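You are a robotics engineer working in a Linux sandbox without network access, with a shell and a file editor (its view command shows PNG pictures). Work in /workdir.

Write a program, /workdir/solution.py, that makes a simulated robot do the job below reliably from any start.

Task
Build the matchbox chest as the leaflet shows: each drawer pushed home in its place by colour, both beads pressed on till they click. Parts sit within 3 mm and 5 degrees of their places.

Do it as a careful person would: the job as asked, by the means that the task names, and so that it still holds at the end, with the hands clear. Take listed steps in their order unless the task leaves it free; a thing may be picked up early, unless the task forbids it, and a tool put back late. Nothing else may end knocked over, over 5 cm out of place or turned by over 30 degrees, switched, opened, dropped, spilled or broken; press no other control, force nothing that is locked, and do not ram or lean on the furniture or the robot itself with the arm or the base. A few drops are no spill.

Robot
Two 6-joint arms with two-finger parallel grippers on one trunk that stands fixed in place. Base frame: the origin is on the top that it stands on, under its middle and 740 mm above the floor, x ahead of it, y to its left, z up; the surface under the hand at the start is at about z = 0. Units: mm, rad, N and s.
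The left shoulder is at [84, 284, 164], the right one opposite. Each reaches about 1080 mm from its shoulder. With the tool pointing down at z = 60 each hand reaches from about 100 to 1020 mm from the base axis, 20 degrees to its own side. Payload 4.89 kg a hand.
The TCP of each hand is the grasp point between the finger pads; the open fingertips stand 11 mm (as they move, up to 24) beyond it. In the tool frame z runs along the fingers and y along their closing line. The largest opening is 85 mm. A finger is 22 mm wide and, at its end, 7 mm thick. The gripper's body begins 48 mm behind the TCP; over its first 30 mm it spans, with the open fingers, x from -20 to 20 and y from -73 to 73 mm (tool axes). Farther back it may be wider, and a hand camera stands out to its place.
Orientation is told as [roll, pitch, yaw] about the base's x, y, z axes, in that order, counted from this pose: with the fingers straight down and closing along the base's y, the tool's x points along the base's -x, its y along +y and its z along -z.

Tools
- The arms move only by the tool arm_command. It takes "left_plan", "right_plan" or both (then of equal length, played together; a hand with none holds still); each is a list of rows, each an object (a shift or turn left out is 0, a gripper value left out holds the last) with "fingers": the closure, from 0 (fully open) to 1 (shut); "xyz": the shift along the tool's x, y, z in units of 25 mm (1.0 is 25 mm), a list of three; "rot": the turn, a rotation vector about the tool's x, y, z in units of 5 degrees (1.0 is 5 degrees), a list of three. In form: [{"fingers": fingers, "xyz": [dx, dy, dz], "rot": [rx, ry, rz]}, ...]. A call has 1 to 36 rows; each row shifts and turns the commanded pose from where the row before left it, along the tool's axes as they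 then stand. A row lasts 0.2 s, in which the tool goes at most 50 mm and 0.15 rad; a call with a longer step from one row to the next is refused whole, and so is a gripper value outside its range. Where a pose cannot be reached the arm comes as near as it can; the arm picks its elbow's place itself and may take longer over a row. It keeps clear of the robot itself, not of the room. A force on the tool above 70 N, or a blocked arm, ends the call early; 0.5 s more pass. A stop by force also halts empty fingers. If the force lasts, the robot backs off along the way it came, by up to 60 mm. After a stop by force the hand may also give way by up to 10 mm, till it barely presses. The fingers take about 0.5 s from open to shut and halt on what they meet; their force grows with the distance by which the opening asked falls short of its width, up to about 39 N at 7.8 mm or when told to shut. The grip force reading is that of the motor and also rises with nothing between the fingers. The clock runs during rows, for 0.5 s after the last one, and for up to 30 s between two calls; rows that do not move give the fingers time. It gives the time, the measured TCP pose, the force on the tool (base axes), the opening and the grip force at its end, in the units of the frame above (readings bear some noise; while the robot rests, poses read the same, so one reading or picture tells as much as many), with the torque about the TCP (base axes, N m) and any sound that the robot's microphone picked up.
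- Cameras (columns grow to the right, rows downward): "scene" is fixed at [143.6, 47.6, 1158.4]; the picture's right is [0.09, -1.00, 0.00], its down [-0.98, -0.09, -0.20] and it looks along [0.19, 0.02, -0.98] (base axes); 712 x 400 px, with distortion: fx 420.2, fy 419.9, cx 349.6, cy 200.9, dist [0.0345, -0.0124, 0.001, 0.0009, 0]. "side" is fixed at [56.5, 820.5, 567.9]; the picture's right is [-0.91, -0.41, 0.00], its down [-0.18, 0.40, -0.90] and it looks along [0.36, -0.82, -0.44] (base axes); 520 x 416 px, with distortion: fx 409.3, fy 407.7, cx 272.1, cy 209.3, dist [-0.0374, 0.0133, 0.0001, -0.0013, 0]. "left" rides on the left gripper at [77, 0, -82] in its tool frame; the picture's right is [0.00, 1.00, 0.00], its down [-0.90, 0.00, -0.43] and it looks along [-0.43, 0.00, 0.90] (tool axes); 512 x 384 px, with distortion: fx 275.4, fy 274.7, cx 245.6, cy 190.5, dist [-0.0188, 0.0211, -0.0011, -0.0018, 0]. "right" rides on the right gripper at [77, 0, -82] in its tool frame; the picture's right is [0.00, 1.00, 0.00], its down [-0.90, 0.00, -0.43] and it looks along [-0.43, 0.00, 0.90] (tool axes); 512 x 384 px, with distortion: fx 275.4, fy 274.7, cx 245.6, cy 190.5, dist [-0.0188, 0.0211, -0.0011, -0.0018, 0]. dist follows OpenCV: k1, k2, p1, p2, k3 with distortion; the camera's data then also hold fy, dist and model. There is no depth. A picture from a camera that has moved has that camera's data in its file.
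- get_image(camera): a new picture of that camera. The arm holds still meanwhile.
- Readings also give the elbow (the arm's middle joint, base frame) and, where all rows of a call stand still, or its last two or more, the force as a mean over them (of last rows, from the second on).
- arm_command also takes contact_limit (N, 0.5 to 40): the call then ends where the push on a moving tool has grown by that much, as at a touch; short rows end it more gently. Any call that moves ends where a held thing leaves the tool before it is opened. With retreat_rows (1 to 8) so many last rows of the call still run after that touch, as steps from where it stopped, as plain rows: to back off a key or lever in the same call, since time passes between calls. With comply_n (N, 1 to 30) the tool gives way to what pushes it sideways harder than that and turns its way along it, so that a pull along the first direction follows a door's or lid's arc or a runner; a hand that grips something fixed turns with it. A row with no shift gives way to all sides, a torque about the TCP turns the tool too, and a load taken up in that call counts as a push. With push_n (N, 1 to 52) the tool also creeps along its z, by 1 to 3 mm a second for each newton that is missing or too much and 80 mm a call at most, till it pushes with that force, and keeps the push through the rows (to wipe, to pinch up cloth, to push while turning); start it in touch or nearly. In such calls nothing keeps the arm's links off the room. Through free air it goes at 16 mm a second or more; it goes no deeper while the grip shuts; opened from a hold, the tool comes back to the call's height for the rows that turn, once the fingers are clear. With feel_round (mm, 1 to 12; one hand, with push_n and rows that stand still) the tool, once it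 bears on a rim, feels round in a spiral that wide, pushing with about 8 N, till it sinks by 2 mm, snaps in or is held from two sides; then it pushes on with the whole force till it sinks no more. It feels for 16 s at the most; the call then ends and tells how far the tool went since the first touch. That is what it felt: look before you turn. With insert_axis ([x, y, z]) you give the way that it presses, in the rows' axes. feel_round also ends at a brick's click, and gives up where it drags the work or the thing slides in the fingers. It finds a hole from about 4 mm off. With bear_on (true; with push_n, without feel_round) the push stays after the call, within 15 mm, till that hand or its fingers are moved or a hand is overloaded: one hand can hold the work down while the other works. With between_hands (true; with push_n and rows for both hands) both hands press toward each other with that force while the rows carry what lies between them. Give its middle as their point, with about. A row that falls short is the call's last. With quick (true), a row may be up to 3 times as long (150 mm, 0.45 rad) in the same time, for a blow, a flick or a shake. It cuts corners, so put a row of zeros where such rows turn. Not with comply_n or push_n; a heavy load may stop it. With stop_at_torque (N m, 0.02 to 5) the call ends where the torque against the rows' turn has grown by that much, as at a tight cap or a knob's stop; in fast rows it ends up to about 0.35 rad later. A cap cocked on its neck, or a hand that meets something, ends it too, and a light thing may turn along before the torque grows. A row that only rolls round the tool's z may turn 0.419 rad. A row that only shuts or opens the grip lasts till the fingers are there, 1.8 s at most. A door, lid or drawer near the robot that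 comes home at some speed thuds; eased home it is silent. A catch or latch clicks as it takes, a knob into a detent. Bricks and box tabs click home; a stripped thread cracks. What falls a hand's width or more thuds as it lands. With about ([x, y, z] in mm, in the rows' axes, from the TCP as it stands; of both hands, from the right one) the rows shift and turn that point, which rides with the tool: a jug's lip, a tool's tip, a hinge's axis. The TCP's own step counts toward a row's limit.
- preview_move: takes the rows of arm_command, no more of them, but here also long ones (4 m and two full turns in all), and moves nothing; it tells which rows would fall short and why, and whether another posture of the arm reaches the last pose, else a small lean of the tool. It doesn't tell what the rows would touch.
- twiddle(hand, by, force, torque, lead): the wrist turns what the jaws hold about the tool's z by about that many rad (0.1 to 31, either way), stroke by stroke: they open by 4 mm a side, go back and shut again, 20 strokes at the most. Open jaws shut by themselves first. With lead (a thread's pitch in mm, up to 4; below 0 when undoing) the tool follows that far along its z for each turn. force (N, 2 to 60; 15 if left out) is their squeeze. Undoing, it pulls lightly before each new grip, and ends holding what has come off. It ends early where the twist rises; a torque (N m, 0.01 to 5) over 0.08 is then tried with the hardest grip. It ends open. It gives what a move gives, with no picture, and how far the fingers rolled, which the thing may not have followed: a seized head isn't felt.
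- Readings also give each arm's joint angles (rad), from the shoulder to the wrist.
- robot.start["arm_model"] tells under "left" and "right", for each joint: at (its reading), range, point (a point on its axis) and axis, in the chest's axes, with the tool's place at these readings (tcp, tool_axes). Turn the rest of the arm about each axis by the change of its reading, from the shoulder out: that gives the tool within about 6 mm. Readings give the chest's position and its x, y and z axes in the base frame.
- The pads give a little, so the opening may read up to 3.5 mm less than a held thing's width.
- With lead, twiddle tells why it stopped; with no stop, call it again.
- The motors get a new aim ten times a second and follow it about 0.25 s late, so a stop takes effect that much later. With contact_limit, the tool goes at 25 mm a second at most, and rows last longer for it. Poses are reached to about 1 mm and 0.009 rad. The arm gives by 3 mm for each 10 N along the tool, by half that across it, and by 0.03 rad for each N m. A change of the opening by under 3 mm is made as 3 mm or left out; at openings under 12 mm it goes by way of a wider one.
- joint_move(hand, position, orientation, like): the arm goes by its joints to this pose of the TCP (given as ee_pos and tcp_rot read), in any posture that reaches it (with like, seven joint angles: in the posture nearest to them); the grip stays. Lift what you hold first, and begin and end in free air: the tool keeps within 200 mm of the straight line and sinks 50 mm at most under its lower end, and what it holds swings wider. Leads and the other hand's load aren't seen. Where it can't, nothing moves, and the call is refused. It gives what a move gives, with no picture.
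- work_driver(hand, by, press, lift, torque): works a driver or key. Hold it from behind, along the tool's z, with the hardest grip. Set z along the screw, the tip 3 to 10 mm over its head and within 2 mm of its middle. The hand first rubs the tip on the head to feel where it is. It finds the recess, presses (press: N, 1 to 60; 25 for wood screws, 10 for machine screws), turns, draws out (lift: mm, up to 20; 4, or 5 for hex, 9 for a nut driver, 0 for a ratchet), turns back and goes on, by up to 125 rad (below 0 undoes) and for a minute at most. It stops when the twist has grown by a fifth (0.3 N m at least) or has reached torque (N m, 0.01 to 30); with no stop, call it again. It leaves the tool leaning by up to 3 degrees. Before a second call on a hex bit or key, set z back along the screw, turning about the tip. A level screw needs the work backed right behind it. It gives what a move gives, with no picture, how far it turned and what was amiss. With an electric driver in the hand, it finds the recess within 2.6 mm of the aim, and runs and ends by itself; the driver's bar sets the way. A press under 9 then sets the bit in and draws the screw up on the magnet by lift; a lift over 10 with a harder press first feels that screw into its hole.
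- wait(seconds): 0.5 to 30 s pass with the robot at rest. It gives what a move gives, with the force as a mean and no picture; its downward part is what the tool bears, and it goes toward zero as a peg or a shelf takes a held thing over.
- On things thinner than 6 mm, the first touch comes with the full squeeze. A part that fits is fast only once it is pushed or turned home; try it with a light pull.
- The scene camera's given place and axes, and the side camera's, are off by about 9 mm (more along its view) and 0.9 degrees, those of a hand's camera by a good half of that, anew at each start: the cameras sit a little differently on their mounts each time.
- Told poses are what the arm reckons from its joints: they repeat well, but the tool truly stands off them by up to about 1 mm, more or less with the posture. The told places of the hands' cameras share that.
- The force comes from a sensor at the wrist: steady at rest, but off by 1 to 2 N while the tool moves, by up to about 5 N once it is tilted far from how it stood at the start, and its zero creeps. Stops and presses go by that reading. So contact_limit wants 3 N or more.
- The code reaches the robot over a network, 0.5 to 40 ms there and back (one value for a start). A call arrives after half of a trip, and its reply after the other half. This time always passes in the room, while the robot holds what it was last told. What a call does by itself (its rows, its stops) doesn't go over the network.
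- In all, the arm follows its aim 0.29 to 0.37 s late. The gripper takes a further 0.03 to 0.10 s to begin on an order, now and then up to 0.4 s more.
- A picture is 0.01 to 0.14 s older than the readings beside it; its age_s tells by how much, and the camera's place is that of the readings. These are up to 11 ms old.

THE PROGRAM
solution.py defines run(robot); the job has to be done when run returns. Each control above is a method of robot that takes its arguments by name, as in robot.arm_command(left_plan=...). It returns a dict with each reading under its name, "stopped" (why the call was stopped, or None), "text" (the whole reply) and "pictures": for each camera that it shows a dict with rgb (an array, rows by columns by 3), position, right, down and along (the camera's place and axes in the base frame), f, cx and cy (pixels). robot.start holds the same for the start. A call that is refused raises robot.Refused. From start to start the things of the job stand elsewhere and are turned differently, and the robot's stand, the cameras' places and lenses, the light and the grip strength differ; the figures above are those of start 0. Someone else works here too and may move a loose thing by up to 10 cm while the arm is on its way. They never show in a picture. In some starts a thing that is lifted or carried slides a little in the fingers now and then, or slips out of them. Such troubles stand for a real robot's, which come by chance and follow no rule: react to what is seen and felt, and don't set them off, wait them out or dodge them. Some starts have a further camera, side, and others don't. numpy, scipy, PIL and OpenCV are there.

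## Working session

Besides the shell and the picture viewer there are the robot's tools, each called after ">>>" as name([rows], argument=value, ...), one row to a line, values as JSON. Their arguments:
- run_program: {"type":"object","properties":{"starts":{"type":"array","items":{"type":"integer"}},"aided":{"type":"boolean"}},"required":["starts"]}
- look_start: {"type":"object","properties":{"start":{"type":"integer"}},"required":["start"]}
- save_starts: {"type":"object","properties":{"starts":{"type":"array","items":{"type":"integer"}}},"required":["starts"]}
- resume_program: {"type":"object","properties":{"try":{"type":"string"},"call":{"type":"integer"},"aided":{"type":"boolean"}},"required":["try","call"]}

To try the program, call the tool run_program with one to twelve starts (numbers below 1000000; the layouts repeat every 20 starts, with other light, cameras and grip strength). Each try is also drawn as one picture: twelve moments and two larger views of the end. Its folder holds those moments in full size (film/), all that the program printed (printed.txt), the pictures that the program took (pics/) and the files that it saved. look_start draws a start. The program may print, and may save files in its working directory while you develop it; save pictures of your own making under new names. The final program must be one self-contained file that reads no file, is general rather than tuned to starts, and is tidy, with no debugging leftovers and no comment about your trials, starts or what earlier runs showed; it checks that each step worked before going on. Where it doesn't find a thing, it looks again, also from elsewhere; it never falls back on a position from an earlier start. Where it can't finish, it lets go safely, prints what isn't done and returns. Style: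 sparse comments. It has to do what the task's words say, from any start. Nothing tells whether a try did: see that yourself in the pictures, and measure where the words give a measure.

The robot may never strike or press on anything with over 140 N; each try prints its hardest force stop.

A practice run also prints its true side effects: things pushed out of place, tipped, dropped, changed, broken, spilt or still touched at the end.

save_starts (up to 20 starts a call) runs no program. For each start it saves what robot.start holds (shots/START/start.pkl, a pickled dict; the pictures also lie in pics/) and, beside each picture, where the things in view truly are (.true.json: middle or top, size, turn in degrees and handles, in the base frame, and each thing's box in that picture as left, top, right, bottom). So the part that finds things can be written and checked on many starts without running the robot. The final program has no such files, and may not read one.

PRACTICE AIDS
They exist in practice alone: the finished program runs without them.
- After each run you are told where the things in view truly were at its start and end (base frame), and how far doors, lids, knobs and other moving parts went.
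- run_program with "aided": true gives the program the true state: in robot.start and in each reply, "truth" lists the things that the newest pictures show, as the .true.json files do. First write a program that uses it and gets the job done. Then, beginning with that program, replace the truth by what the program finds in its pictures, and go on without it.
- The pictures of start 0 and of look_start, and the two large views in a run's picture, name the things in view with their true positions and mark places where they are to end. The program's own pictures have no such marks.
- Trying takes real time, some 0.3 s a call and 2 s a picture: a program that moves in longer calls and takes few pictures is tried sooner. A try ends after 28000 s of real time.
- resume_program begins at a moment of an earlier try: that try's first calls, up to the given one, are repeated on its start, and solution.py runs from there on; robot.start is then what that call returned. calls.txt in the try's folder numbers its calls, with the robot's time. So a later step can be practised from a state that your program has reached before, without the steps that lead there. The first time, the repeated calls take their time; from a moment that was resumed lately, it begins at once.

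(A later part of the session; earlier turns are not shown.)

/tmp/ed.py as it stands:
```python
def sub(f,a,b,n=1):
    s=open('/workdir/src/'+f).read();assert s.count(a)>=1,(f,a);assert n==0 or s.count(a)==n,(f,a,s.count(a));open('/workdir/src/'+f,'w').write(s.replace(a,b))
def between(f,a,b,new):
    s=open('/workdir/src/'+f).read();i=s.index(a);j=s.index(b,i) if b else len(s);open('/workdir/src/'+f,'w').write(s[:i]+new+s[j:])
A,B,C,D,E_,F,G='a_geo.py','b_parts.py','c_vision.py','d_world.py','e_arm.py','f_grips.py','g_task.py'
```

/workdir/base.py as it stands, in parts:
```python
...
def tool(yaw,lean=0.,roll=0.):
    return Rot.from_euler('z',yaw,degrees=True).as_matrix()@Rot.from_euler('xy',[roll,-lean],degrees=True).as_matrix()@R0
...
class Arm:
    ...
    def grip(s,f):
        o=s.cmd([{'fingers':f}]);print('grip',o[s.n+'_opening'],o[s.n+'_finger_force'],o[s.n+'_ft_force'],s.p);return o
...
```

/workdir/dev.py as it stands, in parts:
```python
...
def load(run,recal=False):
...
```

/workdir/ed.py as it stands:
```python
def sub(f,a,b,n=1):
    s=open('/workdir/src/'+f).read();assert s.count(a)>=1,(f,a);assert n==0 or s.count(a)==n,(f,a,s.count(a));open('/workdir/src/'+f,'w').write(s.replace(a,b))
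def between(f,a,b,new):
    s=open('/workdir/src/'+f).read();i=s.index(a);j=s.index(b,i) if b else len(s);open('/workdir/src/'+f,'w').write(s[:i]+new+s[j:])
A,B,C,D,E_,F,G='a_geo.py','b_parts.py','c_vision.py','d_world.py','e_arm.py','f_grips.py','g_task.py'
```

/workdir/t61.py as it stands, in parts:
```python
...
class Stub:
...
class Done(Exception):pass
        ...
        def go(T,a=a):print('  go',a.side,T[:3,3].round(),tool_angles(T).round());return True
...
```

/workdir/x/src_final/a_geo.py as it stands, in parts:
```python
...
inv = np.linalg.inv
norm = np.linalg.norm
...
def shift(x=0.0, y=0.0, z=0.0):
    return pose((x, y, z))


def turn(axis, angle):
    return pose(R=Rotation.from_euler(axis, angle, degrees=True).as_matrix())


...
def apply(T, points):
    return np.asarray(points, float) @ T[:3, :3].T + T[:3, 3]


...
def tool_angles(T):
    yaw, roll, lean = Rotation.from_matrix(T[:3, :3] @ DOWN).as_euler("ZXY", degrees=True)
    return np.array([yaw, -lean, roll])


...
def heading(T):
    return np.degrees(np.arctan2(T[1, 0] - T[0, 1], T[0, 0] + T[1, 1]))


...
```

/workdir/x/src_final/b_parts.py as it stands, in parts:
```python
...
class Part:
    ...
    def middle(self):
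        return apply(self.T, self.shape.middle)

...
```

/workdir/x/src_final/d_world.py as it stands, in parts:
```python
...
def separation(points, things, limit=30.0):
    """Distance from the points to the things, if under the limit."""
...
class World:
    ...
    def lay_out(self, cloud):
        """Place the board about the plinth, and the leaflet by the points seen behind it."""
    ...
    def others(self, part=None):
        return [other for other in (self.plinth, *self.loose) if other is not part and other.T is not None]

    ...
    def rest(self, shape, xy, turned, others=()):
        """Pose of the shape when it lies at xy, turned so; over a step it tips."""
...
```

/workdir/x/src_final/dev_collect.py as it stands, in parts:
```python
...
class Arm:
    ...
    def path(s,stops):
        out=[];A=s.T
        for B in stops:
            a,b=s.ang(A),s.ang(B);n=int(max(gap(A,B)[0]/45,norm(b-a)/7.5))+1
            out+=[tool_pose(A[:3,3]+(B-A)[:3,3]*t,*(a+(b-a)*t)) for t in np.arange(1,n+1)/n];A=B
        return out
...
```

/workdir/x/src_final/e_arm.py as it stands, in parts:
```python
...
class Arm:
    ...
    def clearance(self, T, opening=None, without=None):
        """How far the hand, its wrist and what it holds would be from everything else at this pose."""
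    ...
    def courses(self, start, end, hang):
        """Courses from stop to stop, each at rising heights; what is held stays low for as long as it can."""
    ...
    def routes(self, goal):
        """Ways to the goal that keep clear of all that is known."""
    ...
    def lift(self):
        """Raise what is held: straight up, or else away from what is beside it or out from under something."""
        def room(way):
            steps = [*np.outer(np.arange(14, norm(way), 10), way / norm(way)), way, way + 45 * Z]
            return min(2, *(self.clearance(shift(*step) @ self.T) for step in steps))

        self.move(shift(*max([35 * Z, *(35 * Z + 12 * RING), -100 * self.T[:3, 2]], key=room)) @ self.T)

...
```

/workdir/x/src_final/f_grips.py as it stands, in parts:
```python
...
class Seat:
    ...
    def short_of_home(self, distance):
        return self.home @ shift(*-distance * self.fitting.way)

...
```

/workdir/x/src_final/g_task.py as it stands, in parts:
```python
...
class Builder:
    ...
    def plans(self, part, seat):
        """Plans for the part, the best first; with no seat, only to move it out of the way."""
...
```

>>> resume_program(try="042_start109", call=222)

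```text
start 109: the program ran to its end; ended at 298 s after 11 calls; force stops 0; side effects: chest storey is still touched; picture: runs/044_start109/film.png
truly, at the start (base frame, mm): chest storey middle [474.0, 75.0, 26.0], turned -90.0 degrees; matchbox drawer middle [487.0, -274.0, 22.0], turned 169.0 degrees; matchbox drawer middle [451.0, -397.0, 22.0], turned -72.0 degrees; chest storey middle [376.0, 75.0, 26.0], turned -90.0 degrees; matchbox drawer middle [435.0, -520.0, 22.0], turned -54.0 degrees; matchbox drawer middle [280.0, -237.0, 22.0], turned -27.0 degrees; chest storey middle [174.0, 66.0, 20.0], turned -5.0 degrees; matchbox drawer middle [319.0, -414.0, 22.0], turned -143.0 degrees; matchbox drawer middle [319.0, -506.0, 22.0], turned -106.0 degrees; chest top middle [361.0, 259.0, 17.0], turned 99.0 degrees; crest middle [284.0, 225.0, 33.0], turned -90.0 degrees; corner bead middle [239.0, -148.0, 20.0], turned 78.0 degrees; corner bead middle [214.0, -217.0, 8.0], turned -128.0 degrees; chest kit leaflet middle [644.0, -106.0, 133.0], turned -88.0 degrees; chest plinth middle [389.0, -120.0, 68.0], turned -90.0 degrees; windmill kit board middle [584.0, -120.0, 729.0], turned -90.0 degrees
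truly, at the end (base frame, mm): chest storey middle [390.0, -120.0, 65.0], turned -90.0 degrees; matchbox drawer middle [487.0, -274.0, 22.0], turned 169.0 degrees; matchbox drawer middle [451.0, -397.0, 22.0], turned -72.0 degrees; chest storey middle [390.0, -120.0, 38.0], turned -90.0 degrees; matchbox drawer middle [435.0, -520.0, 22.0], turned -54.0 degrees; matchbox drawer middle [280.0, -237.0, 22.0], turned -27.0 degrees; chest storey middle [155.0, 6.0, 54.0], turned -6.0 degrees; matchbox drawer middle [319.0, -414.0, 22.0], turned -143.0 degrees; matchbox drawer middle [319.0, -506.0, 22.0], turned -106.0 degrees; chest top middle [361.0, 259.0, 17.0], turned 99.0 degrees; crest middle [284.0, 225.0, 33.0], turned -90.0 degrees; corner bead middle [239.0, -148.0, 20.0], turned 78.0 degrees; corner bead middle [214.0, -217.0, 8.0], turned -128.0 degrees; chest kit board middle [374.0, -120.0, 11.0], turned -90.0 degrees; chest plinth middle [389.0, -120.0, 68.0], turned -90.0 degrees; beech block middle [284.0, -695.0, 14.0], turned -90.0 degrees
[156.2   5.9  70.3] [-6.3 -6.8  0. ] 58.0 [0.969, 0.072, 0.0, 2.258, 2.251, 1.482, 0.855]
1.2 [154.   6.  55.] 20.821432726711677
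(0, 0, 0) every row is in reach
(0, 0, 10) every row is in reach
(0, 0, 30) every row is in reach
(0, 0, 60) every row is in reach
(0, 0, 150) every row is in reach
(20, 0, 0) every row is in reach
(20, 0, 20) every row is in reach
(50, 0, 30) every row is in reach
(100, 0, 60) every row is in reach
(0, 50, 20) every row is in reach
(200, 0, 100) every row is in reach
Not done: storey 3, top, left bead, right bead, crest, blue drawer of storey 1, green drawer of storey 1, red drawer of storey 2, blue drawer of storey 2, green drawer of storey 3, red drawer of storey 3.
```

```bash
cd /workdir && cat > e7.py <<'E'
from ed import *
between(E_,'''        for winding in [0] if abs(end - start)[3] < 120''','''    def go(self, goal):''','''        windings = [0] if abs(end - start)[3] < 120 else [0, -360 * np.sign(end - start)[3]]
        off_trunk = start + np.r_[45 * start[:2] / norm(start[:2]), 0, 0, 0, 0]
        for lead, winding in product(([start], [start, off_trunk]), windings):
            wound = end + (0, 0, 0, winding, 0, 0)
            for course in self.courses(lead[-1], wound, hang):
                ways = ([*map(tuple, lead), *stops, tuple(wound)] for stops in course)
                yield from islice((np.array(way[1:]) for way in ways if all(map(clear, way, way[1:]))), 1)

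''')
E
cat > t64.py <<'E'
# moved parts: is there a plan, a route to the hover pose, and a route on to the seat?
from t61 import *
import copy
rng=np.random.default_rng(int(sys.argv[1]));runs=[r for r in sorted(glob.glob('runs/03[15]_*')) if os.path.exists(r+'/checks.pkl')]
t0=time.time();n=0
while time.time()-t0<float(sys.argv[2]):
    run=runs[rng.integers(len(runs))];CK=pickle.load(open(run+'/checks.pkl','rb'));k=int(rng.choice([0,1,2,2,3,4,5,7,8,9,10,11,12]))
    if k not in CK:continue
    ck=CK[k];B=Builder(Stub());B.use=lambda a:a;W=B.world;W.plinth.T=ck['board'];W.lay_out(ck['cloud'])
    for q,x in zip([W.plinth]+W.loose,ck['parts']):q.T,q.placed,q.tumbled=x
    for s,i in zip(B.seats,ck['seats']):s.part,s.done=None if i is None else W.loose[i],i is not None
    for a in B.arms:a.T=a.aim=a.home;a.opening=85
    s=B.seats[k];ps=[p for p in s.pool if not p.placed and p.T is not None]
    if not ps:continue
    p=min(ps,key=lambda p:p.middle[0]) if rng.random()<.6 else ps[rng.integers(len(ps))]
    a=rng.uniform(0,2*np.pi);xy=p.middle[:2]+rng.uniform(50,100)*np.array([np.cos(a),np.sin(a)])
    p.T=W.rest(p.shape,xy,turn('z',heading(p.T)))
    if separation(apply(p.T,p.shape.skin),W.others(p)+W.robot+W.fixed[1:])<3:continue
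    n+=1;tag=f'{run[5:]} seat {k} {p.name} {p.middle.round()} {heading(p.T):.0f}'
    pl=next(B.plans(p,s),None)
    if not pl:print(tag,'NO PLAN (shove)',flush=True);continue
    arm,take=pl.arm,pl.take;p.T=take.start;tool=p.T@take.grip.tool;hover=tool@shift(z=-45)
    arm.opening=85 if arm.clearance(hover,85)>5 else take.opening
    if next(arm.routes(hover),None) is None:print(tag,'NO ROUTE TO HOVER',tool_angles(tool).round(),flush=True);continue
    arm.T=arm.aim=tool;arm.opening=arm.width=take.grip.width;arm.held,arm.hold=p,inv(take.grip.tool)
    def move(T):arm.T=arm.aim=T;p.T=T@arm.hold
    arm.move=move;arm.lift()
    goal=(s.short_of_home(s.entry+14)@pl.spin if pl.spot is None else shift(z=22)@pl.spot)@inv(arm.hold)
    if next(arm.routes(goal),None) is None:print(tag,'NO ROUTE ON',(arm.T-tool)[:3,3].round(),tool_angles(tool).round(),pl.spot is None,flush=True)
print('cases',n)
E
export OMP_NUM_THREADS=1; (python3 t64.py 1 200 > v/a.txt 2>&1 &) ; sleep 3; PYTHONPATH=. python3 e7.py; python3 t64.py 1 200 > v/b.txt 2>&1; sleep 8; echo before; cat v/a.txt; echo after; cat v/b.txt
```

```text
before
035_start92 seat 0 storey [156.  57.  23.] -43 NO ROUTE ON [ 0.  0. 35.] [-133.   -6.    6.] True
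035_start81 seat 8 green drawer [ 234. -350.   22.] 178 NO ROUTE ON [ 0.  0. 35.] [178.  -0.   0.] True
035_start81 seat 8 green drawer [ 312. -445.   22.] 178 NO ROUTE ON [ 0.  0. 35.] [178.  -0.   0.] True
035_start86 seat 1 storey [143.  32.  22.] -117 NO ROUTE ON [ 0.  0. 35.] [153.  -6.  -3.] True
035_start81 seat 8 green drawer [ 379. -316.   22.] 178 NO ROUTE ON [ 0.  0. 35.] [178.  -0.   0.] True
035_start92 seat 2 storey [425. -95.  26.] -1 NO PLAN (shove)
035_start86 seat 8 green drawer [ 305. -293.   22.] 52 NO ROUTE ON [ 0.  0. 35.] [52. -0.  0.] True
035_start82 seat 0 storey [137.   5.  14.] 90 NO ROUTE ON [12.  0. 35.] [  0. -12.   0.] True
035_start81 seat 8 green drawer [ 239. -426.   22.] 178 NO ROUTE ON [ 0.  0. 35.] [178.  -0.   0.] True
035_start81 seat 0 storey [158.  36.  20.] 128 NO ROUTE ON [ 0.  0. 35.] [-142.   -5.    0.] True
035_start80 seat 5 bead [137. -16.   8.] -0 NO ROUTE TO HOVER [30. -0.  0.]
cases 374
after
035_start81 seat 8 green drawer [ 234. -350.   22.] 178 NO ROUTE ON [ 0.  0. 35.] [178.  -0.   0.] True
035_start81 seat 8 green drawer [ 312. -445.   22.] 178 NO ROUTE ON [ 0.  0. 35.] [178.  -0.   0.] True
035_start81 seat 8 green drawer [ 379. -316.   22.] 178 NO ROUTE ON [ 0.  0. 35.] [178.  -0.   0.] True
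035_start92 seat 2 storey [425. -95.  26.] -1 NO PLAN (shove)
035_start86 seat 8 green drawer [ 305. -293.   22.] 52 NO ROUTE ON [ 0.  0. 35.] [52. -0.  0.] True
035_start81 seat 8 green drawer [ 239. -426.   22.] 178 NO ROUTE ON [ 0.  0. 35.] [178.  -0.   0.] True
035_start80 seat 5 bead [137. -16.   8.] -0 NO ROUTE TO HOVER [30. -0.  0.]
cases 374
```

```bash
cd /workdir && ls && cat mk.sh && diff -r src x/src_final; wc -l src/*.py
```

```text
ba.py
base.py
cal0_left.npy
cal0_right.npy
crop.py
dev.py
e1.py
e2.py
e3.py
e4.py
e5.py
e6.py
e7.py
ed.py
explore1.py
explore2.py
explore3.py
explore4.py
explore5.py
explore6.py
geo.py
judge.py
lay.py
mk.sh
mont.py
pics
rs.py
runs
shots
show.sh
solution.py
src
start0
stats.py
t1.py
t10.py
t11.py
t12.py
t13.py
t14.py
t15.py
t16.py
t17.py
t18.py
t19.py
t2.py
t20.py
t21.py
t22.py
t23.py
t24.py
t25.py
t26.py
t27.py
t28.py
t29.py
t3.py
t30.py
t31.py
t32.py
t33.py
t34.py
t35.py
t36.py
t37.py
t38.py
t39.py
t4.py
t40.py
t41.py
t42.py
t43.py
t44.py
t45.py
t46.py
t47.py
t48.py
t49.py
t5.py
t50.py
t51.py
t52.py
t53.py
t54.py
t55.py
t56.py
t57.py
t58.py
t6.py
t60.py
t61.py
t62.py
t63.py
t64.py
t7.py
t8.py
t9.py
tidy.py
tr.py
v
x
x.sh
#!/bin/bash
cd /workdir
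if [ "$1" = final ]; then cat src/[a-g]_*.py | grep -v '#DEV' > solution.py; else cat src/[a-g]_*.py src/z_dev.py > solution.py; fi
python3 -c "import solution" && wc -l solution.py
diff -r src/e_arm.py x/src_final/e_arm.py
193,195c193
<         windings = [0] if abs(end - start)[3] < 120 else [0, -360 * np.sign(end - start)[3]]
<         off_trunk = start + np.r_[45 * start[:2] / norm(start[:2]), 0, 0, 0, 0]
<         for lead, winding in product(([start], [start, off_trunk]), windings):
---
>         for winding in [0] if abs(end - start)[3] < 120 else [0, -360 * np.sign(end - start)[3]]:
197,198c195,196
<             for course in self.courses(lead[-1], wound, hang):
<                 ways = ([*map(tuple, lead), *stops, tuple(wound)] for stops in course)
---
>             for course in self.courses(start, wound, hang):
>                 ways = ([tuple(start), *stops, tuple(wound)] for stops in course)
   165 src/a_geo.py
   112 src/b_parts.py
   341 src/c_vision.py
   190 src/d_world.py
    58 src/dev_collect.py
   267 src/e_arm.py
    81 src/f_grips.py
   718 src/g_task.py
    58 src/z_dev.py
  1990 total
```

```bash
cd /workdir && cat src/e_arm.py
```

```text
# ---------------------------------------------------------------- moving

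FLOORS = (60, 90, 120, 140, 165)  # heights at which a hand may travel


class Trouble(Exception):
    """A step did not go as planned."""


class Arm:
    def __init__(self, robot, side, world):
        self.robot, self.side, self.world = robot, side, world
        self.sign = 1 if side == "left" else -1
        self.camera = Camera()
        self.home = tool_pose((330, 500 * self.sign, 270), 0)
        self.held = self.hold = self.gripped = self.width = self.lost = None
        self.read(robot.start)
        self.aim = self.T  # the commanded pose, from which the rows count
        self.asked_from, self.unreached = self.T, []
        self.barred = []  # goals on the way to which the arm met something

    def read(self, reply):
        turned = Rotation.from_euler("xyz", reply[f"{self.side}_tcp_rot"]).as_matrix()
        self.T = pose(reply[f"{self.side}_ee_pos"], turned @ DOWN)
        self.opening = reply[f"{self.side}_opening"]
        self.force = np.array(reply[f"{self.side}_ft_force"])
        if self.held:
            self.held.T = self.T @ self.hold

    def command(self, rows, **options):
        before, reply = self.T, self.robot.arm_command(**{f"{self.side}_plan": rows}, **options)
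        self.read(reply)
        for row in rows:
            turned = Rotation.from_rotvec(np.multiply(row.get("rot", 0 * Z), 5), degrees=True)
            self.aim = self.aim @ pose(np.multiply(row.get("xyz", 0 * Z), 25), turned.as_matrix())
        if reply["stopped"] or not alike(self.aim, self.T, 1.5, 1):
            self.aim = self.T
        else:
            shifted, turned = 0.3 * (np.array(gap(before, self.T)) > 2)
            error = Rotation.from_rotvec(turned * turn_between(self.aim, self.T))
            self.aim = self.aim @ pose(shifted * (inv(self.aim) @ self.T)[:3, 3], error.as_matrix())
        if self.held and self.opening < self.gripped - min(3.0, self.gripped / 2):
            part = self.held
            dbg('DROP', part, self.opening)  #DEV
            self.held, self.lost, part.T = None, (part, part.middle), None
            raise Trouble(f"the {part.name} slipped out of the fingers")
        return reply

    def fingers(self, opening):
        if abs(opening - self.opening) > 2:
            self.command([{"fingers": float(np.clip(1 - opening / 85, 0, 1))}])

    def grab(self, part, hold, width):
        """Shut on the part; tells whether something of its width is held."""
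        self.fingers(width - 9)
        self.command([{}, {}])
        dbg('grab', part.name, width, self.opening)  #DEV
        if abs(self.opening - width) > min(4.5, width - 1):
            return False
        self.held, self.hold, self.gripped, self.width = part, hold, min(self.opening, width - 1), width
        return True

    def let_go(self, opening):
        self.held = None
        self.fingers(opening)

    def carries_at(self, T):
        self.hold, self.held.T = inv(self.T) @ T, T

    def picture(self):
        picture = self.robot.get_image(camera=self.side)["pictures"][self.side]
        return View(picture, self.camera, self.T, self.width + 2 if self.held else self.opening)

    def azimuth(self, T):
        wrist = (T[:3, 3] - 242 * T[:3, 2])[:2] - BASES[self.side]
        return np.degrees(np.arctan2(wrist[1], wrist[0]) + self.sign * np.arcsin(min(1, 127 / norm(wrist))))

    def wind(self, T):
        """How far the last joint is turned at this pose."""
        x, y, _ = turn("z", self.azimuth(T))[:3, 1] @ T[:3, :3]
        return np.degrees(np.arctan2(-x, y))

    def stop(self, T):
        """Position and angles of a pose, its yaw within the range of the wrist."""
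        angles, yaw = tool_angles(T), self.azimuth(T) + self.wind(T)
        angles[0] = yaw + wrap(angles[0] - yaw)
        return np.r_[T[:3, 3], angles]

    def roundabout(self, start, end):
        """Stops that have the hand do its turning away from the robot's own body."""
        stops = [np.r_[370, np.clip((start[1] + end[1]) / 2, -300, 300), stop[2:]] for stop in (start, end)]
        for stop in stops:
            azimuth = self.azimuth(tool_pose(stop[:3], *stop[3:]))
            stop[3] = np.clip(stop[3], azimuth - 150, azimuth + 150)
        return [start, *stops, end]

    def skin(self, opening=None):
        """Points on the hand and on what it holds; given an opening, on the empty hand."""
        points = hand_skin(round(self.opening if opening is None else opening))
        return np.vstack([points, apply(self.hold, self.held.shape.skin)]) if self.held and opening is None else points

    def clearance(self, T, opening=None, without=None):
        """How far the hand, its wrist and what it holds would be from everything else at this pose."""
        things = [thing for thing in self.world.others(self.held) if thing is not without] + self.world.fixed
        elbow_axis = turn("z", self.azimuth(T))[:3, 1]
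        back = np.cross(elbow_axis, T[:3, 2])
        joint = T[:3, 3] - 242 * T[:3, 2] + 100 * back / max(norm(back), 0.1)
        wrist = joint + np.outer([0, 55, 110, 165], self.sign * elbow_axis)
        hand = apply(T, self.skin(opening))
        return min(separation(hand, things + self.world.robot), hand[:, 2].min() + TOUCHY,
                   separation(wrist, things, 115) - 84, wrist[:, 2].min() - 83)

    def path(self, stops, step=40.0, angle=8.3):
        poses = []
        for a, b in zip(stops, stops[1:]):
            n = int(max(norm((b - a)[:3]) / step, abs(b - a)[3:].sum() / angle)) + 1
            poses += [tool_pose(s[:3], *s[3:]) for s in np.linspace(a, b, n + 1)[1:]]
        return poses

    def rows(self, poses):
        return [{"xyz": ((inv(A) @ B)[:3, 3] / 25).tolist(), "rot": (turn_between(A, B) / np.radians(5)).tolist()}
                for A, B in zip([self.aim] + poses, poses)]

    def in_reach(self, stops):
        stops, coarse = [self.stop(self.aim), *stops], 1.0
        while len(self.path(stops, 60 * coarse, 20 * coarse)) > 36:
            coarse *= 1.3
        rows = self.rows(self.path(stops, 60 * coarse, 20 * coarse))
        try:
            text = self.robot.preview_move(**{f"{self.side}_plan": rows})["text"]
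        except self.robot.Refused:
            return False
        if "short" in text: dbg('reach', self.side, stops[-1].round(), text[text.find('(row'):][:70])  #DEV
        return "short" not in text

    def reaches(self, *tools):
        """Can the arm, from where it is, come down to each of these poses in turn?"""
        if gap(self.asked_from, self.T)[0] > 2:
            self.asked_from, self.unreached = self.T, []
        if any(alike(tool, T, 15, 8) for tool, T in product(tools, self.unreached)):
            return False
        stops = [self.stop(shift(z=max(0, 200 - self.T[2, 3])) @ self.T)]
        for tool in tools:
            hover = tool @ shift(z=-45)
            high = self.stop(shift(z=max(0, 150 - hover[2, 3])) @ hover)
            stops += [*self.roundabout(stops[-1], high)[1:], self.stop(hover), self.stop(tool @ shift(z=3))]
            if not self.in_reach(stops):
                self.unreached.append(tool)
                return False
            stops += [self.stop(hover), high]
        return True

    def follow(self, stops, **options):
        rows = self.rows(self.path([self.stop(self.aim), *stops])) + [{}, {}]
        for first in range(0, len(rows), 36):
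            reply = self.command(rows[first:first + 36], **options)
            if reply["stopped"]:
                if "blocked" in reply["stopped"]:
                    self.barred.append(tool_pose(stops[-1][:3], *stops[-1][3:]))
                raise Trouble(f"the {self.side} arm was {reply['stopped']}")

    def courses(self, start, end, hang):
        """Courses from stop to stop, each at rising heights; what is held stays low for as long as it can."""
        def over(floor, *stops):
            return [(x, y, max(z, floor + hang), *angles) for x, y, z, *angles in stops]

        if self.held:
            yield [over(FLOORS[0], start, end)]
            for back in (15, 110):
                near = (end[0] - back, end[1] + np.clip(start[1] - end[1], -160, 160), 0, *end[3:])
                yield [over(FLOORS[0], start, near) + over(floor, near, end) for floor in FLOORS]
        around = self.roundabout(start, end)
        upright = [start, *((*stop[:4], 0, 0) for stop in around[1:3]), end]
        for stops in ((start, end), around, upright):
            yield [over(floor, *stops) for floor in FLOORS]
            yield [over(200, *stops)]

    def routes(self, goal):
        """Ways to the goal that keep clear of all that is known."""
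        start, end = self.stop(self.T), self.stop(goal)
        ends = [(T, self.clearance(T) - 1.5) for T in (self.T, goal)]
        if ends[1][1] < -1 or any(alike(goal, T, 25, 15) for T in self.barred):
            return

        @lru_cache(None)
        def clear(*leg):
            return all(self.clearance(T) > min(10, *(margin + 0.1 * norm((T - E)[:2, 3]) for E, margin in ends))
                       for T in self.path(np.array(leg), 15, 7))

        hang = max(-(self.skin() @ T[2, :3]).min() for T in (self.T, goal))
        windings = [0] if abs(end - start)[3] < 120 else [0, -360 * np.sign(end - start)[3]]
        off_trunk = start + np.r_[45 * start[:2] / norm(start[:2]), 0, 0, 0, 0]
        for lead, winding in product(([start], [start, off_trunk]), windings):
            wound = end + (0, 0, 0, winding, 0, 0)
            for course in self.courses(lead[-1], wound, hang):
                ways = ([*map(tuple, lead), *stops, tuple(wound)] for stops in course)
                yield from islice((np.array(way[1:]) for way in ways if all(map(clear, way, way[1:]))), 1)

    def go(self, goal):
        """Travel to the goal; False, with nothing moved, where there is no way."""
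        for stops in self.routes(goal):
            if self.in_reach(stops):
                self.follow(stops)
                return True
        return False

    def travel(self, goal):
        if not self.go(goal):
            raise Trouble(f"the {self.side} arm finds no way to {goal[:3, 3].round()}")

    def move(self, goal, **options):
        """A short way in a straight line."""
        start, end = self.stop(self.aim), self.stop(goal)
        end[3] = start[3] + wrap(end[3] - start[3])
        self.follow([end], **options)

    def lift(self):
        """Raise what is held: straight up, or else away from what is beside it or out from under something."""
        def room(way):
            steps = [*np.outer(np.arange(14, norm(way), 10), way / norm(way)), way, way + 45 * Z]
            return min(2, *(self.clearance(shift(*step) @ self.T) for step in steps))

        self.move(shift(*max([35 * Z, *(35 * Z + 12 * RING), -100 * self.T[:3, 2]], key=room)) @ self.T)

    def settle(self, goal, way):
        """Come to the goal along the way, once more if the hand stands off that line."""
        for _ in range(4):
            self.move(shift(*-4 * way) @ goal, contact_limit=7)
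            self.move(goal, contact_limit=7)
            if norm(np.cross((self.T - goal)[:3, 3], way)) < 0.6 and gap(self.T, goal)[1] < 0.55:
                break
        dbg('settle', _, (self.T - goal)[:3, 3].round(1), round(gap(self.T, goal)[1], 2))  #DEV

    def feel(self, way, limit):
        """Shift by way, till the push has grown by limit; tells whether it did."""
        n = int(norm(way) / 4) + 1
        reply = self.command([{"xyz": (way @ self.aim[:3, :3] / n / 25).tolist()}] * n + [{}, {}], contact_limit=limit)
        return bool(reply["stopped"])

    def push(self, way, idle, least=0.9):
        """Shift by way; tells whether the hand then bears against something, however light."""
        if self.feel(way, 4):
            return True
        self.command([{}] * 4)
        dbg('push', way.round(1), (self.force - idle).round(1))  #DEV
        return (idle - self.force) @ way > least * norm(way)

    def idle_force(self):
        self.command([{}] * 4)
        return self.force

    def unload(self):
        """Lower what is held till it bears on something, and let go."""
        if self.held:
            height = apply(self.T, self.skin(self.width))[:, 2].min() - BOARD_TOP
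            any(self.feel(-height / 4 * Z, 5) for _ in range(4))
            self.let_go(85)
            self.move(self.T @ shift(z=-50))

    def park(self):
        if gap(self.T, self.home)[0] > 20 and not self.go(self.home):
            self.move(shift(z=max(0, 260 - self.T[2, 3])) @ self.T)
            self.read(self.robot.joint_move(hand=self.side, position=self.home[:3, 3].tolist(), orientation=[0, 0, 0],
                                            like=list(self.robot.start[f"{self.side}_joint angles"])))
            self.aim = self.T
```

```bash
cd /workdir && cat src/g_task.py | sed -n 1,370p
```

```text
# ---------------------------------------------------------------- the job

SPOT_YAWS = (0, 30, -30, 60, -60, 90, -90, 135, -135, 180)
HANDOVERS = [shift(x, 0, z) @ turn("z", yaw) for x, z in ((370, 215), (430, 260)) for yaw in (0, 20, -20, 35, -35)]
HOME, NEARLY_HOME = 1.6, 2.8  # how far short a part may be seen to sit; the second if more pushing doesn't help
PLAIN = {STOREY: 0.6, TOP: 0.6, DRAWER: 0.35, BEAD: 0.35, CREST: 0.2}  # least share of the edges that show close by
LENS = np.array([77.0, 0, -82])
SURVEY = (  # x, y, z, yaw, lean, roll of the right hand
    (338, 200, 320, 0, -20, 0), (338, -50, 320, 0, -20, 0), (298, 50, 272, -80, -15, 0), (366, 18, 185, -85, 5, 0),
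    (385, -83, 190, -40, -20, 0), (291, -30, 170, 0, 22, 0), (340, -99, 175, 0, 0, 20), (339, 59, 175, 0, 0, -20),
    (385, -57, 190, 40, -20, 0), (362, -97, 185, 80, 5, 0), (327, 100, 270, 70, -15, 0), (318, 230, 230, 0, 0, 0),
)


def aimed(eye, target, yaw):
    """Tool pose that has the camera at eye and the target just under the fingertips in its picture."""
    d = (target - eye) @ turn("z", yaw)[:3, :3] / norm(target - eye)
    T = tool_pose((0, 0, 0), yaw, np.degrees(np.arcsin(d[0])) - 18, np.degrees(np.arctan2(d[1], -d[2])))
    T[:3, 3] = eye - apply(T, LENS)
    return T


class Builder:
    def __init__(self, robot):
        self.robot = robot
        self.world = World()
        self.left, self.right = self.arms = [Arm(robot, side, self.world) for side in ("left", "right")]
        self.arm, self.inspected, self.searches, self.shoves = self.right, None, 0, []
        world = self.world
        base = SimpleNamespace(part=world.plinth)
        storeys = [Seat(f"storey {k + 1}", world.storeys, base, shift(z=12 + 27 * k)) for k in range(3)]
        top = Seat("top", [world.top], base, shift(z=93))
        beads = [Seat(f"{side} bead", world.beads, base, shift(0, y, 102))
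                 for side, y in (("left", POST_Y), ("right", -POST_Y))]
        drawers = [Seat(f"{colour} drawer of {storey.name}", [d for d in world.drawers if d.colour == colour],
                        storey, shift(-0.8, y, 2.5))
                   for storey, row in zip(storeys, LEAFLET_ROWS) for colour, y in zip(row, (BAY_Y, -BAY_Y))]
        self.seats = [*storeys, top, *beads, Seat("crest", [world.crest], top, shift(18, 0, 1)), *drawers]

    def partner(self, arm):
        return self.left if arm is self.right else self.right

    def use(self, arm):
        self.partner(arm).park()
        self.arm = arm
        return arm

    def nearest(self, point):
        """Both arms, the one on the point's side first."""
        return self.arms if point[1] > self.world.board[1, 3] + 60 else self.arms[::-1]

    # ---- looking

    def tour(self, arm):
        self.use(arm).fingers(85)
        views = []
        for x, y, z, yaw, lean, roll in SURVEY:
            if arm.go(tool_pose((x, arm.sign * (y + 90) - 90, z), arm.sign * yaw, lean, arm.sign * roll)):
                views.append(arm.picture())
        return views

    def survey(self):
        world = self.world
        for arm in self.arms:
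            arm.move(shift(min(0, 380 - arm.T[0, 3])) @ arm.T)
        views, cloud = [], []
        for arm in (self.right, self.left):
            views.append(self.tour(arm))
            cloud.append(calibrate(arm.camera, views[-1]))
            dbg('cal', arm.side, arm.camera.correction[:3, 3].round(1), len(cloud[-1]))  #DEV
        views = views[0] + views[1]
        if not world.find(world.plinth, views) and not world.find(world.plinth, self.tour(self.right)):
            raise Trouble("the plinth is not to be seen")
        world.lay_out(np.vstack(cloud))
        views += self.scan(apply(world.board, [(0, 370, 0), (0, -370, 0)]), (180, 90, -90))
        for part in world.loose:
            world.find(part, views)
            dbg('found', part)  #DEV
        for part in world.loose:
            if part.T is None:
                self.search(part)

    def look(self, arm, target, azimuth, elevation, distance):
        """A picture of the target from that side, if the hand can get there."""
        eye = target + distance * turn("yz", (-elevation, azimuth))[:3, 0]
        before = arm.T

        def effort(T):
            yaw, lean, roll = tool_angles(T)
            return np.hypot(lean, roll) + 0.12 * abs(wrap(yaw - tool_angles(before)[0]))

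        poses = sorted((aimed(eye, target, yaw) for yaw in range(0, 360, 30)), key=effort)
        for T in [T for T in poses if abs(arm.wind(T)) < 150 and T[2, 3] < 350 and arm.clearance(T) > 15][:3]:
            if arm.go(T):
                view = arm.picture()
                if T[0, 3] < 120:  # beside the trunk there is no room to turn
                    arm.go(before)
                return view
        return None

    def scan(self, places, azimuths):
        views = []
        for place in places:
            arm = self.use(self.nearest(place)[0])
            arm.fingers(85)
            views += [self.look(arm, place, azimuth, 66, 320) for azimuth in azimuths]
        return [view for view in views if view]

    def search(self, part, near=None):
        """Find a part anew: about where it was, then everywhere, each time from other sides."""
        world, part.T = self.world, None
        azimuths = np.array([180, 90, 0, -90]) + 25 * self.searches
        self.searches += 1
        areas = [apply(world.board, [(-50, y, 0) for y in (340, 130, -130, -340)])]
        if near is not None:
            areas.insert(0, [np.array([np.clip(near[0], 200, 440), near[1], 20])])
        for places in areas:
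            views = self.scan(places, azimuths)
            for tumbled in {part.tumbled, True}:
                if world.find(part, views, tumbled):
                    part.tumbled = tumbled
                    return True
        return False

    def strays(self, views):
        """Loose parts that should show in the views and don't."""
        lost = []
        for part in self.world.others():
            others = self.world.others(part)
            near = [v for v in views if not part.placed and norm(v.eye[:3, 3] - part.middle) < 300
                    and len(visible_edges(part, part.T, v, others)[0]) > (20 if part.shape is BEAD else 50)]
            if near and fit(part, part.T, near, others, (3, 1.5), (2, 2, 2, 3, 3, 3))[1] < 0.25:
                lost.append(part)
        return lost

    def examine(self, arm, part):
        """Look at a part closely from several sides, to know just how it lies; False if it is gone."""
        world, shape = self.world, part.shape
        elevation, distance = {BEAD: (52, 150), STOREY: (50, 220), TOP: (62, 220)}.get(shape, (60, 190))
        facing = np.degrees(np.arctan2(part.T[1, 0], part.T[0, 0])) if shape is not BEAD else 0
        unsure = part.tumbled and shape in (DRAWER, STOREY, TOP)
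        elevation -= 10 * unsure
        self.use(arm).fingers(85)
        views = []
        for azimuth in facing + np.array([180, 0, 90, -90]):
            looks = (self.look(arm, part.middle, azimuth + aside, elevation + higher, distance + 4 * higher)
                     for aside, higher in ((0, 0), (25, 0), (-25, 0), (0, 14)))
            views += islice(filter(None, looks), 1)
            plain = shape is CREST or abs(evidence(part, part.T, views, world.others(part))) > 0.25
            if len(views) > 1 and plain and not unsure:
                break
        if not views:
            raise Trouble(f"the {part.name} can't be looked at")
        up = "xyz"[np.argmax(abs(part.T[2, :3]))] if shape is DRAWER else "z"
        turns = [turn(up, angle) for angle in range(0, 360, {DRAWER: 90, STOREY: 180, TOP: 180}.get(shape, 360))]
        if unsure:
            turns += [turned @ turn("x", 180) for turned in turns]
        score, T = world.best_of(part, [part.turned(by) for by in turns], views)
        found = score > 0.4
        if found:
            part.T = T
            if unsure and part.grain is not None:
                dbg('grain', [round(grain(part, T, views, world.others(part)) @ part.grain, 2) for T in (part.T, part.turned(turn("x", 180)))])  #DEV
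                part.T = right_face_up(part, views, world.others(part))
        dbg('examined', part, round(score, 2), len(views))  #DEV
        lost = [other for other in self.strays(views) if other is not part] + ([] if found else [part])
        self.recover(lost)
        return not lost

    def recover(self, lost):
        places = [part.middle for part in lost]
        for part in lost:
            dbg('lost', part)  #DEV
            part.T = None
        for part, place in zip(lost, places):
            self.search(part, place)
            dbg('found again', part)  #DEV

    def inspect(self, arm, seat, tool=None):
        """Pictures of a seat from both sides, best with the hand turned as it will work there."""
        tool = tool_pose((0, 0, 0), *seat.fitting.view) if tool is None else tool
        target = apply(seat.home, {STOREY: 20 * Z, DRAWER: -27 * X}.get(seat.pool[0].shape, 0 * Z))
        self.use(arm).fingers(85)
        views = []
        for side in (-70, 70, 0):
            for distance in (150, 180, 210, 250):
                T = pose((0, 0, 0), tool[:3, :3])
                T[:3, 3] = target - apply(T, LENS + distance * np.array([-0.33, 0, 0.94]) + side * distance / 180 * Y)
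                if arm.clearance(T) > 15 and arm.go(T):
                    views.append(arm.picture())
                    break
        self.inspected = arm, tool, seat, views
        return views

    def refit(self, views, seat, level=True):
        """Fit the chest as a whole, then the part that bears the seat, which has some play."""
        world, support = self.world, seat.support.part

        def carry(moved, T):
            moved.T = T
            for other in self.seats:
                if other.part and other.part is not moved:
                    other.part.T = other.home

        carry(world.plinth, world.plinth.T)
        T, share = fit(world.plinth, world.plinth.T, views, world.others(), (3, 1.5, 1), (2, 2, 1, 0.01, 0.01, 1),
                       riders=world.stack()[1:])
        dbg('chest', T[:3, 3].round(2), round(heading(T), 2), round(share, 2))  #DEV
        if share > 0.25:
            carry(world.plinth, shift(*T[:3, 3]) @ turn("z", heading(T)))
            T, share = fit(support, support.T, views, world.others(), (1.5, 1), (0.15, 0.15, 0.01, 0.01, 0.01, 0.1))
            dbg('support', (T - support.T)[:3, 3].round(2), round(heading(T), 2), round(share, 2))  #DEV
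            if level:
                T[2, 3] += BOARD_TOP - world.plinth.T[2, 3]
                world.plinth.T[2, 3] = BOARD_TOP
                carry(support, T)

    def sighting(self, seat, part, views):
        """The pose on or by its way in at which the part is seen best; None if it isn't seen there."""
        way, others = seat.fitting.way, self.world.others(part)
        probe, give = part, [*np.where(way, 10, 1), 2, 2, 2]
        if part.shape is DRAWER:
            probe, give = Part("knob", KNOB, None, seat.home), (10, 0.3, 0.3, 0.01, 0.01, 0.01)
        seen, best = None, seat.fitting.share
        for short in np.arange(0, seat.entry, 7):
            T, share = fit(probe, seat.short_of_home(short), views, others, (4, 2, 1), give)
            if short == 0 or share > best: dbg('verify', part.name, short, (inv(seat.home) @ T)[:3, 3].round(2), round(gap(T, seat.home)[1], 1), round(share, 2))  #DEV
            if share > best and apply(inv(seat.home), T[:3, 3]) @ way < 4:
                seen, best = T, share + 0.05
        return seen

    # ---- planning

    def takes(self, arm, part):
        """Grips, the best first, with which the hand fits round the part as it lies."""
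        options = []
        for spin, grip in product(range(0, 180, 30) if part.shape is BEAD else (0,), GRIPS[part.shape]):
            start = part.T @ turn("z", spin)
            tool = start @ grip.tool
            lean = np.degrees(np.arccos(np.clip(-tool[2, 2], -1, 1)))
            if lean < 55 and abs(tool[2, 1]) < 0.45 and abs(arm.wind(tool)) < 168:
                cost = grip.cost + max(0, lean - 25) / 5 + abs(arm.wind(tool)) / 300
                options += [(cost + k, Take(start, grip, min(85, grip.width + spare)))
                            for k, spare in enumerate((14, 8))]
        for _, take in sorted(options, key=lambda option: option[0]):
            tool = take.start @ take.grip.tool
            if (not any(alike(tool, miss, 4, 20) for miss in part.misses)
                    and all(arm.clearance(tool @ shift(z=-back), take.opening) > 2.4 for back in (0, 12, 28, 45))
                    and arm.clearance(tool, take.grip.width, part) > 1.8):
                yield take

    def can_let_go(self, arm, part, tool, width):
        return abs(arm.wind(tool)) < 168 and all(arm.clearance(tool @ shift(z=-back), width + spare, part) > 2.2
                                                 for back, spare in ((0, 0), (0, 9), (45, 9)))

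    def release(self, arm, part, seat, tool, width):
        """How far short of home the hand has to let go; None if it can't put the part in."""
        for short in seat.fitting.releases:
            T = seat.short_of_home(short) @ tool
            if T[2, 2] < 0.05 and self.can_let_go(arm, part, T, width):
                return short
        return None

    def blockers(self, seat):
        """Loose parts that lie where the hand and its part have to pass on their way in."""
        shape = seat.pool[0].shape
        grip = GRIPS[shape][0]
        points = np.vstack([apply(grip.tool, hand_skin(round(grip.width + 9))), shape.skin])
        shorts = np.linspace(seat.fitting.releases[0], seat.entry + 20, 8)
        swept = np.vstack([apply(seat.short_of_home(short), points) for short in shorts])
        return [part for part in self.world.others() if not part.placed and separation(swept, [part], 5) < 4]

    def direct(self, arm, part, seat):
        """Plans to take the part straight to its seat."""
        for take in self.takes(arm, part):
            grip = take.grip

            def awkwardness(spin):
                yaw = tool_angles(seat.home @ spin @ grip.tool)[0]
                return abs(yaw + 60 * arm.sign * (grip.tool[2, 2] > -0.6)) - 10 * spin[0, 0]

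            for spin in sorted((turn("z", angle) for angle in seat.fitting.spins), key=awkwardness):
                short = self.release(arm, part, seat, spin @ grip.tool, grip.width)
                if short is not None:
                    first, last = (seat.short_of_home(way) @ spin @ grip.tool for way in (seat.entry + 14, short))
                    if arm.clearance(first, grip.width, part) > 2.2 and arm.reaches(take.start @ grip.tool, last):
                        yield Plan(arm, take, spin, None)

    def spots(self, arm, part, tipped):
        """Poses in which the part may be put down: on the board, in easy reach, away from all else."""
        world, radius = self.world, norm(apply(tipped, part.shape.corners - part.shape.middle)[:, :2], axis=1).max()
        grid = product(range(-125, 71, 10), [y for y in range(-350, 351, 10) if abs(y) > 110 + radius], (0,))
        places = apply(world.board, list(grid))[:, :2]
        own, other = (norm(places - BASES[a.side], axis=1) for a in (arm, self.partner(arm)))
        away = norm(places - part.middle[:2], axis=1)
        things = np.vstack([apply(t.T, t.shape.skin[::3])[:, :2] for t in (*world.others(part), world.stand)])
        room = KDTree(things).query(places)[0] - radius
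        free = (places[:, 0] > 260) & (own > 300) & (other > 440) & (room > 10) & ((away > 50) | bool(arm.held))
        poses = []
        while free.any() and len(poses) < 3 * len(SPOT_YAWS):
            place = places[free][np.argmax((np.minimum(room, 80) - 0.08 * away)[free])]
            poses += [world.rest(part.shape, place, turn("z", yaw) @ tipped) for yaw in SPOT_YAWS]
            free &= norm(places - place, axis=1) > 80
        return poses

    def can_put_down(self, arm, part, tool, width):
        return tool[2, 2] < -0.57 and abs(tool[2, 1]) < 0.2 and self.can_let_go(arm, part, tool, width)

    def staged(self, arm, part, tipped):
        """Plans to put the part down in the open, where it is better to take."""
        spots = self.spots(arm, part, tipped)
        for take in self.takes(arm, part):
            for spot in spots:
                first, last = take.start @ take.grip.tool, spot @ take.grip.tool
                if self.can_put_down(arm, part, last, take.grip.width) and arm.reaches(first, last):
                    yield Plan(arm, take, None, spot)

    def plans(self, part, seat):
        """Plans for the part, the best first; with no seat, only to move it out of the way."""
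        arms = self.nearest(part.middle)
        for arm in (*arms, arms[0]) if seat else ():
            yield from self.direct(self.use(arm), part, seat)
        for tipped, arm in product(part.shape.lies, arms):
            if tipped[2, 2] > part.T[2, 2] - 0.4:
                yield from self.staged(self.use(arm), part, tipped)
        if part.shape is BEAD and part.T[2, 2] < 0.5:
            part.T = shift(*part.middle - BEAD.middle)  # it is round enough to be moved by any grip
            yield from self.plans(part, None)
        elif part.shape in (STOREY, TOP) and part.T[2, 2] < -0.5:
            part.T = part.turned(turn("x", 180))  # into the open as it lies, to be turned over there
            yield from self.plans(part, None)

    # ---- handling

    def pick(self, arm, part, take):
        """Take the part; False if it has been moved meanwhile or isn't held."""
        world, grip, part.T = self.world, take.grip, take.start
        hover = part.T @ grip.tool @ shift(z=-45)
        self.use(arm).fingers(85 if arm.clearance(hover, 85) > 5 else take.opening)
        arm.travel(hover)
        view = arm.picture()
        turning = np.multiply((0.5, 0.5, 2), 0.3 if part.shape is BEAD else 1)
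        T, share = fit(part, part.T, [view], world.others(part), (5, 2, 1), (1.5, 1.5, 0.7, *turning))
        dbg('hover', part.name, (T - part.T)[:3, 3].round(2), np.round(gap(T, part.T), 2), round(share, 2))  #DEV
        there = share > PLAIN[part.shape] * (0.7 if part.tumbled else 1) and gap(T, part.T)[0] < 4
        lost = [other for other in self.strays([view]) if other is not part] + ([] if there else [part])
        if lost:
            self.recover(lost)
            return False
        if part.shape in (STOREY, TOP) and not part.tumbled:
            part.grain = grain(part, T, [view], world.others(part))
        if T[2, 2] > 0.999 and abs(T[2, 3] - BOARD_TOP) < 1.5 and part.shape is not CREST:
            T = shift(*T[:2, 3], BOARD_TOP) @ turn("z", heading(T))
        part.T = T
        tool = T @ grip.tool
        arm.fingers(take.opening)
        arm.move(tool @ shift(z=-30))
        arm.feel(tool[:3, 3] - arm.aim[:3, 3], 5)
        miss = apply(inv(arm.T), tool[:3, 3])
        dbg('down', miss.round(2), arm.force)  #DEV
        if norm(miss) < 2.5 and arm.grab(part, shift(miss[0], 0, miss[2]) @ inv(grip.tool), grip.width):
            part.misses = []
            arm.lift()
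            dbg('lift', (arm.T - tool)[:3, 3].round())  #DEV
            return True
        dbg('not gripped', arm.opening)  #DEV
        part.misses.append(tool)
        arm.fingers(take.opening)
```

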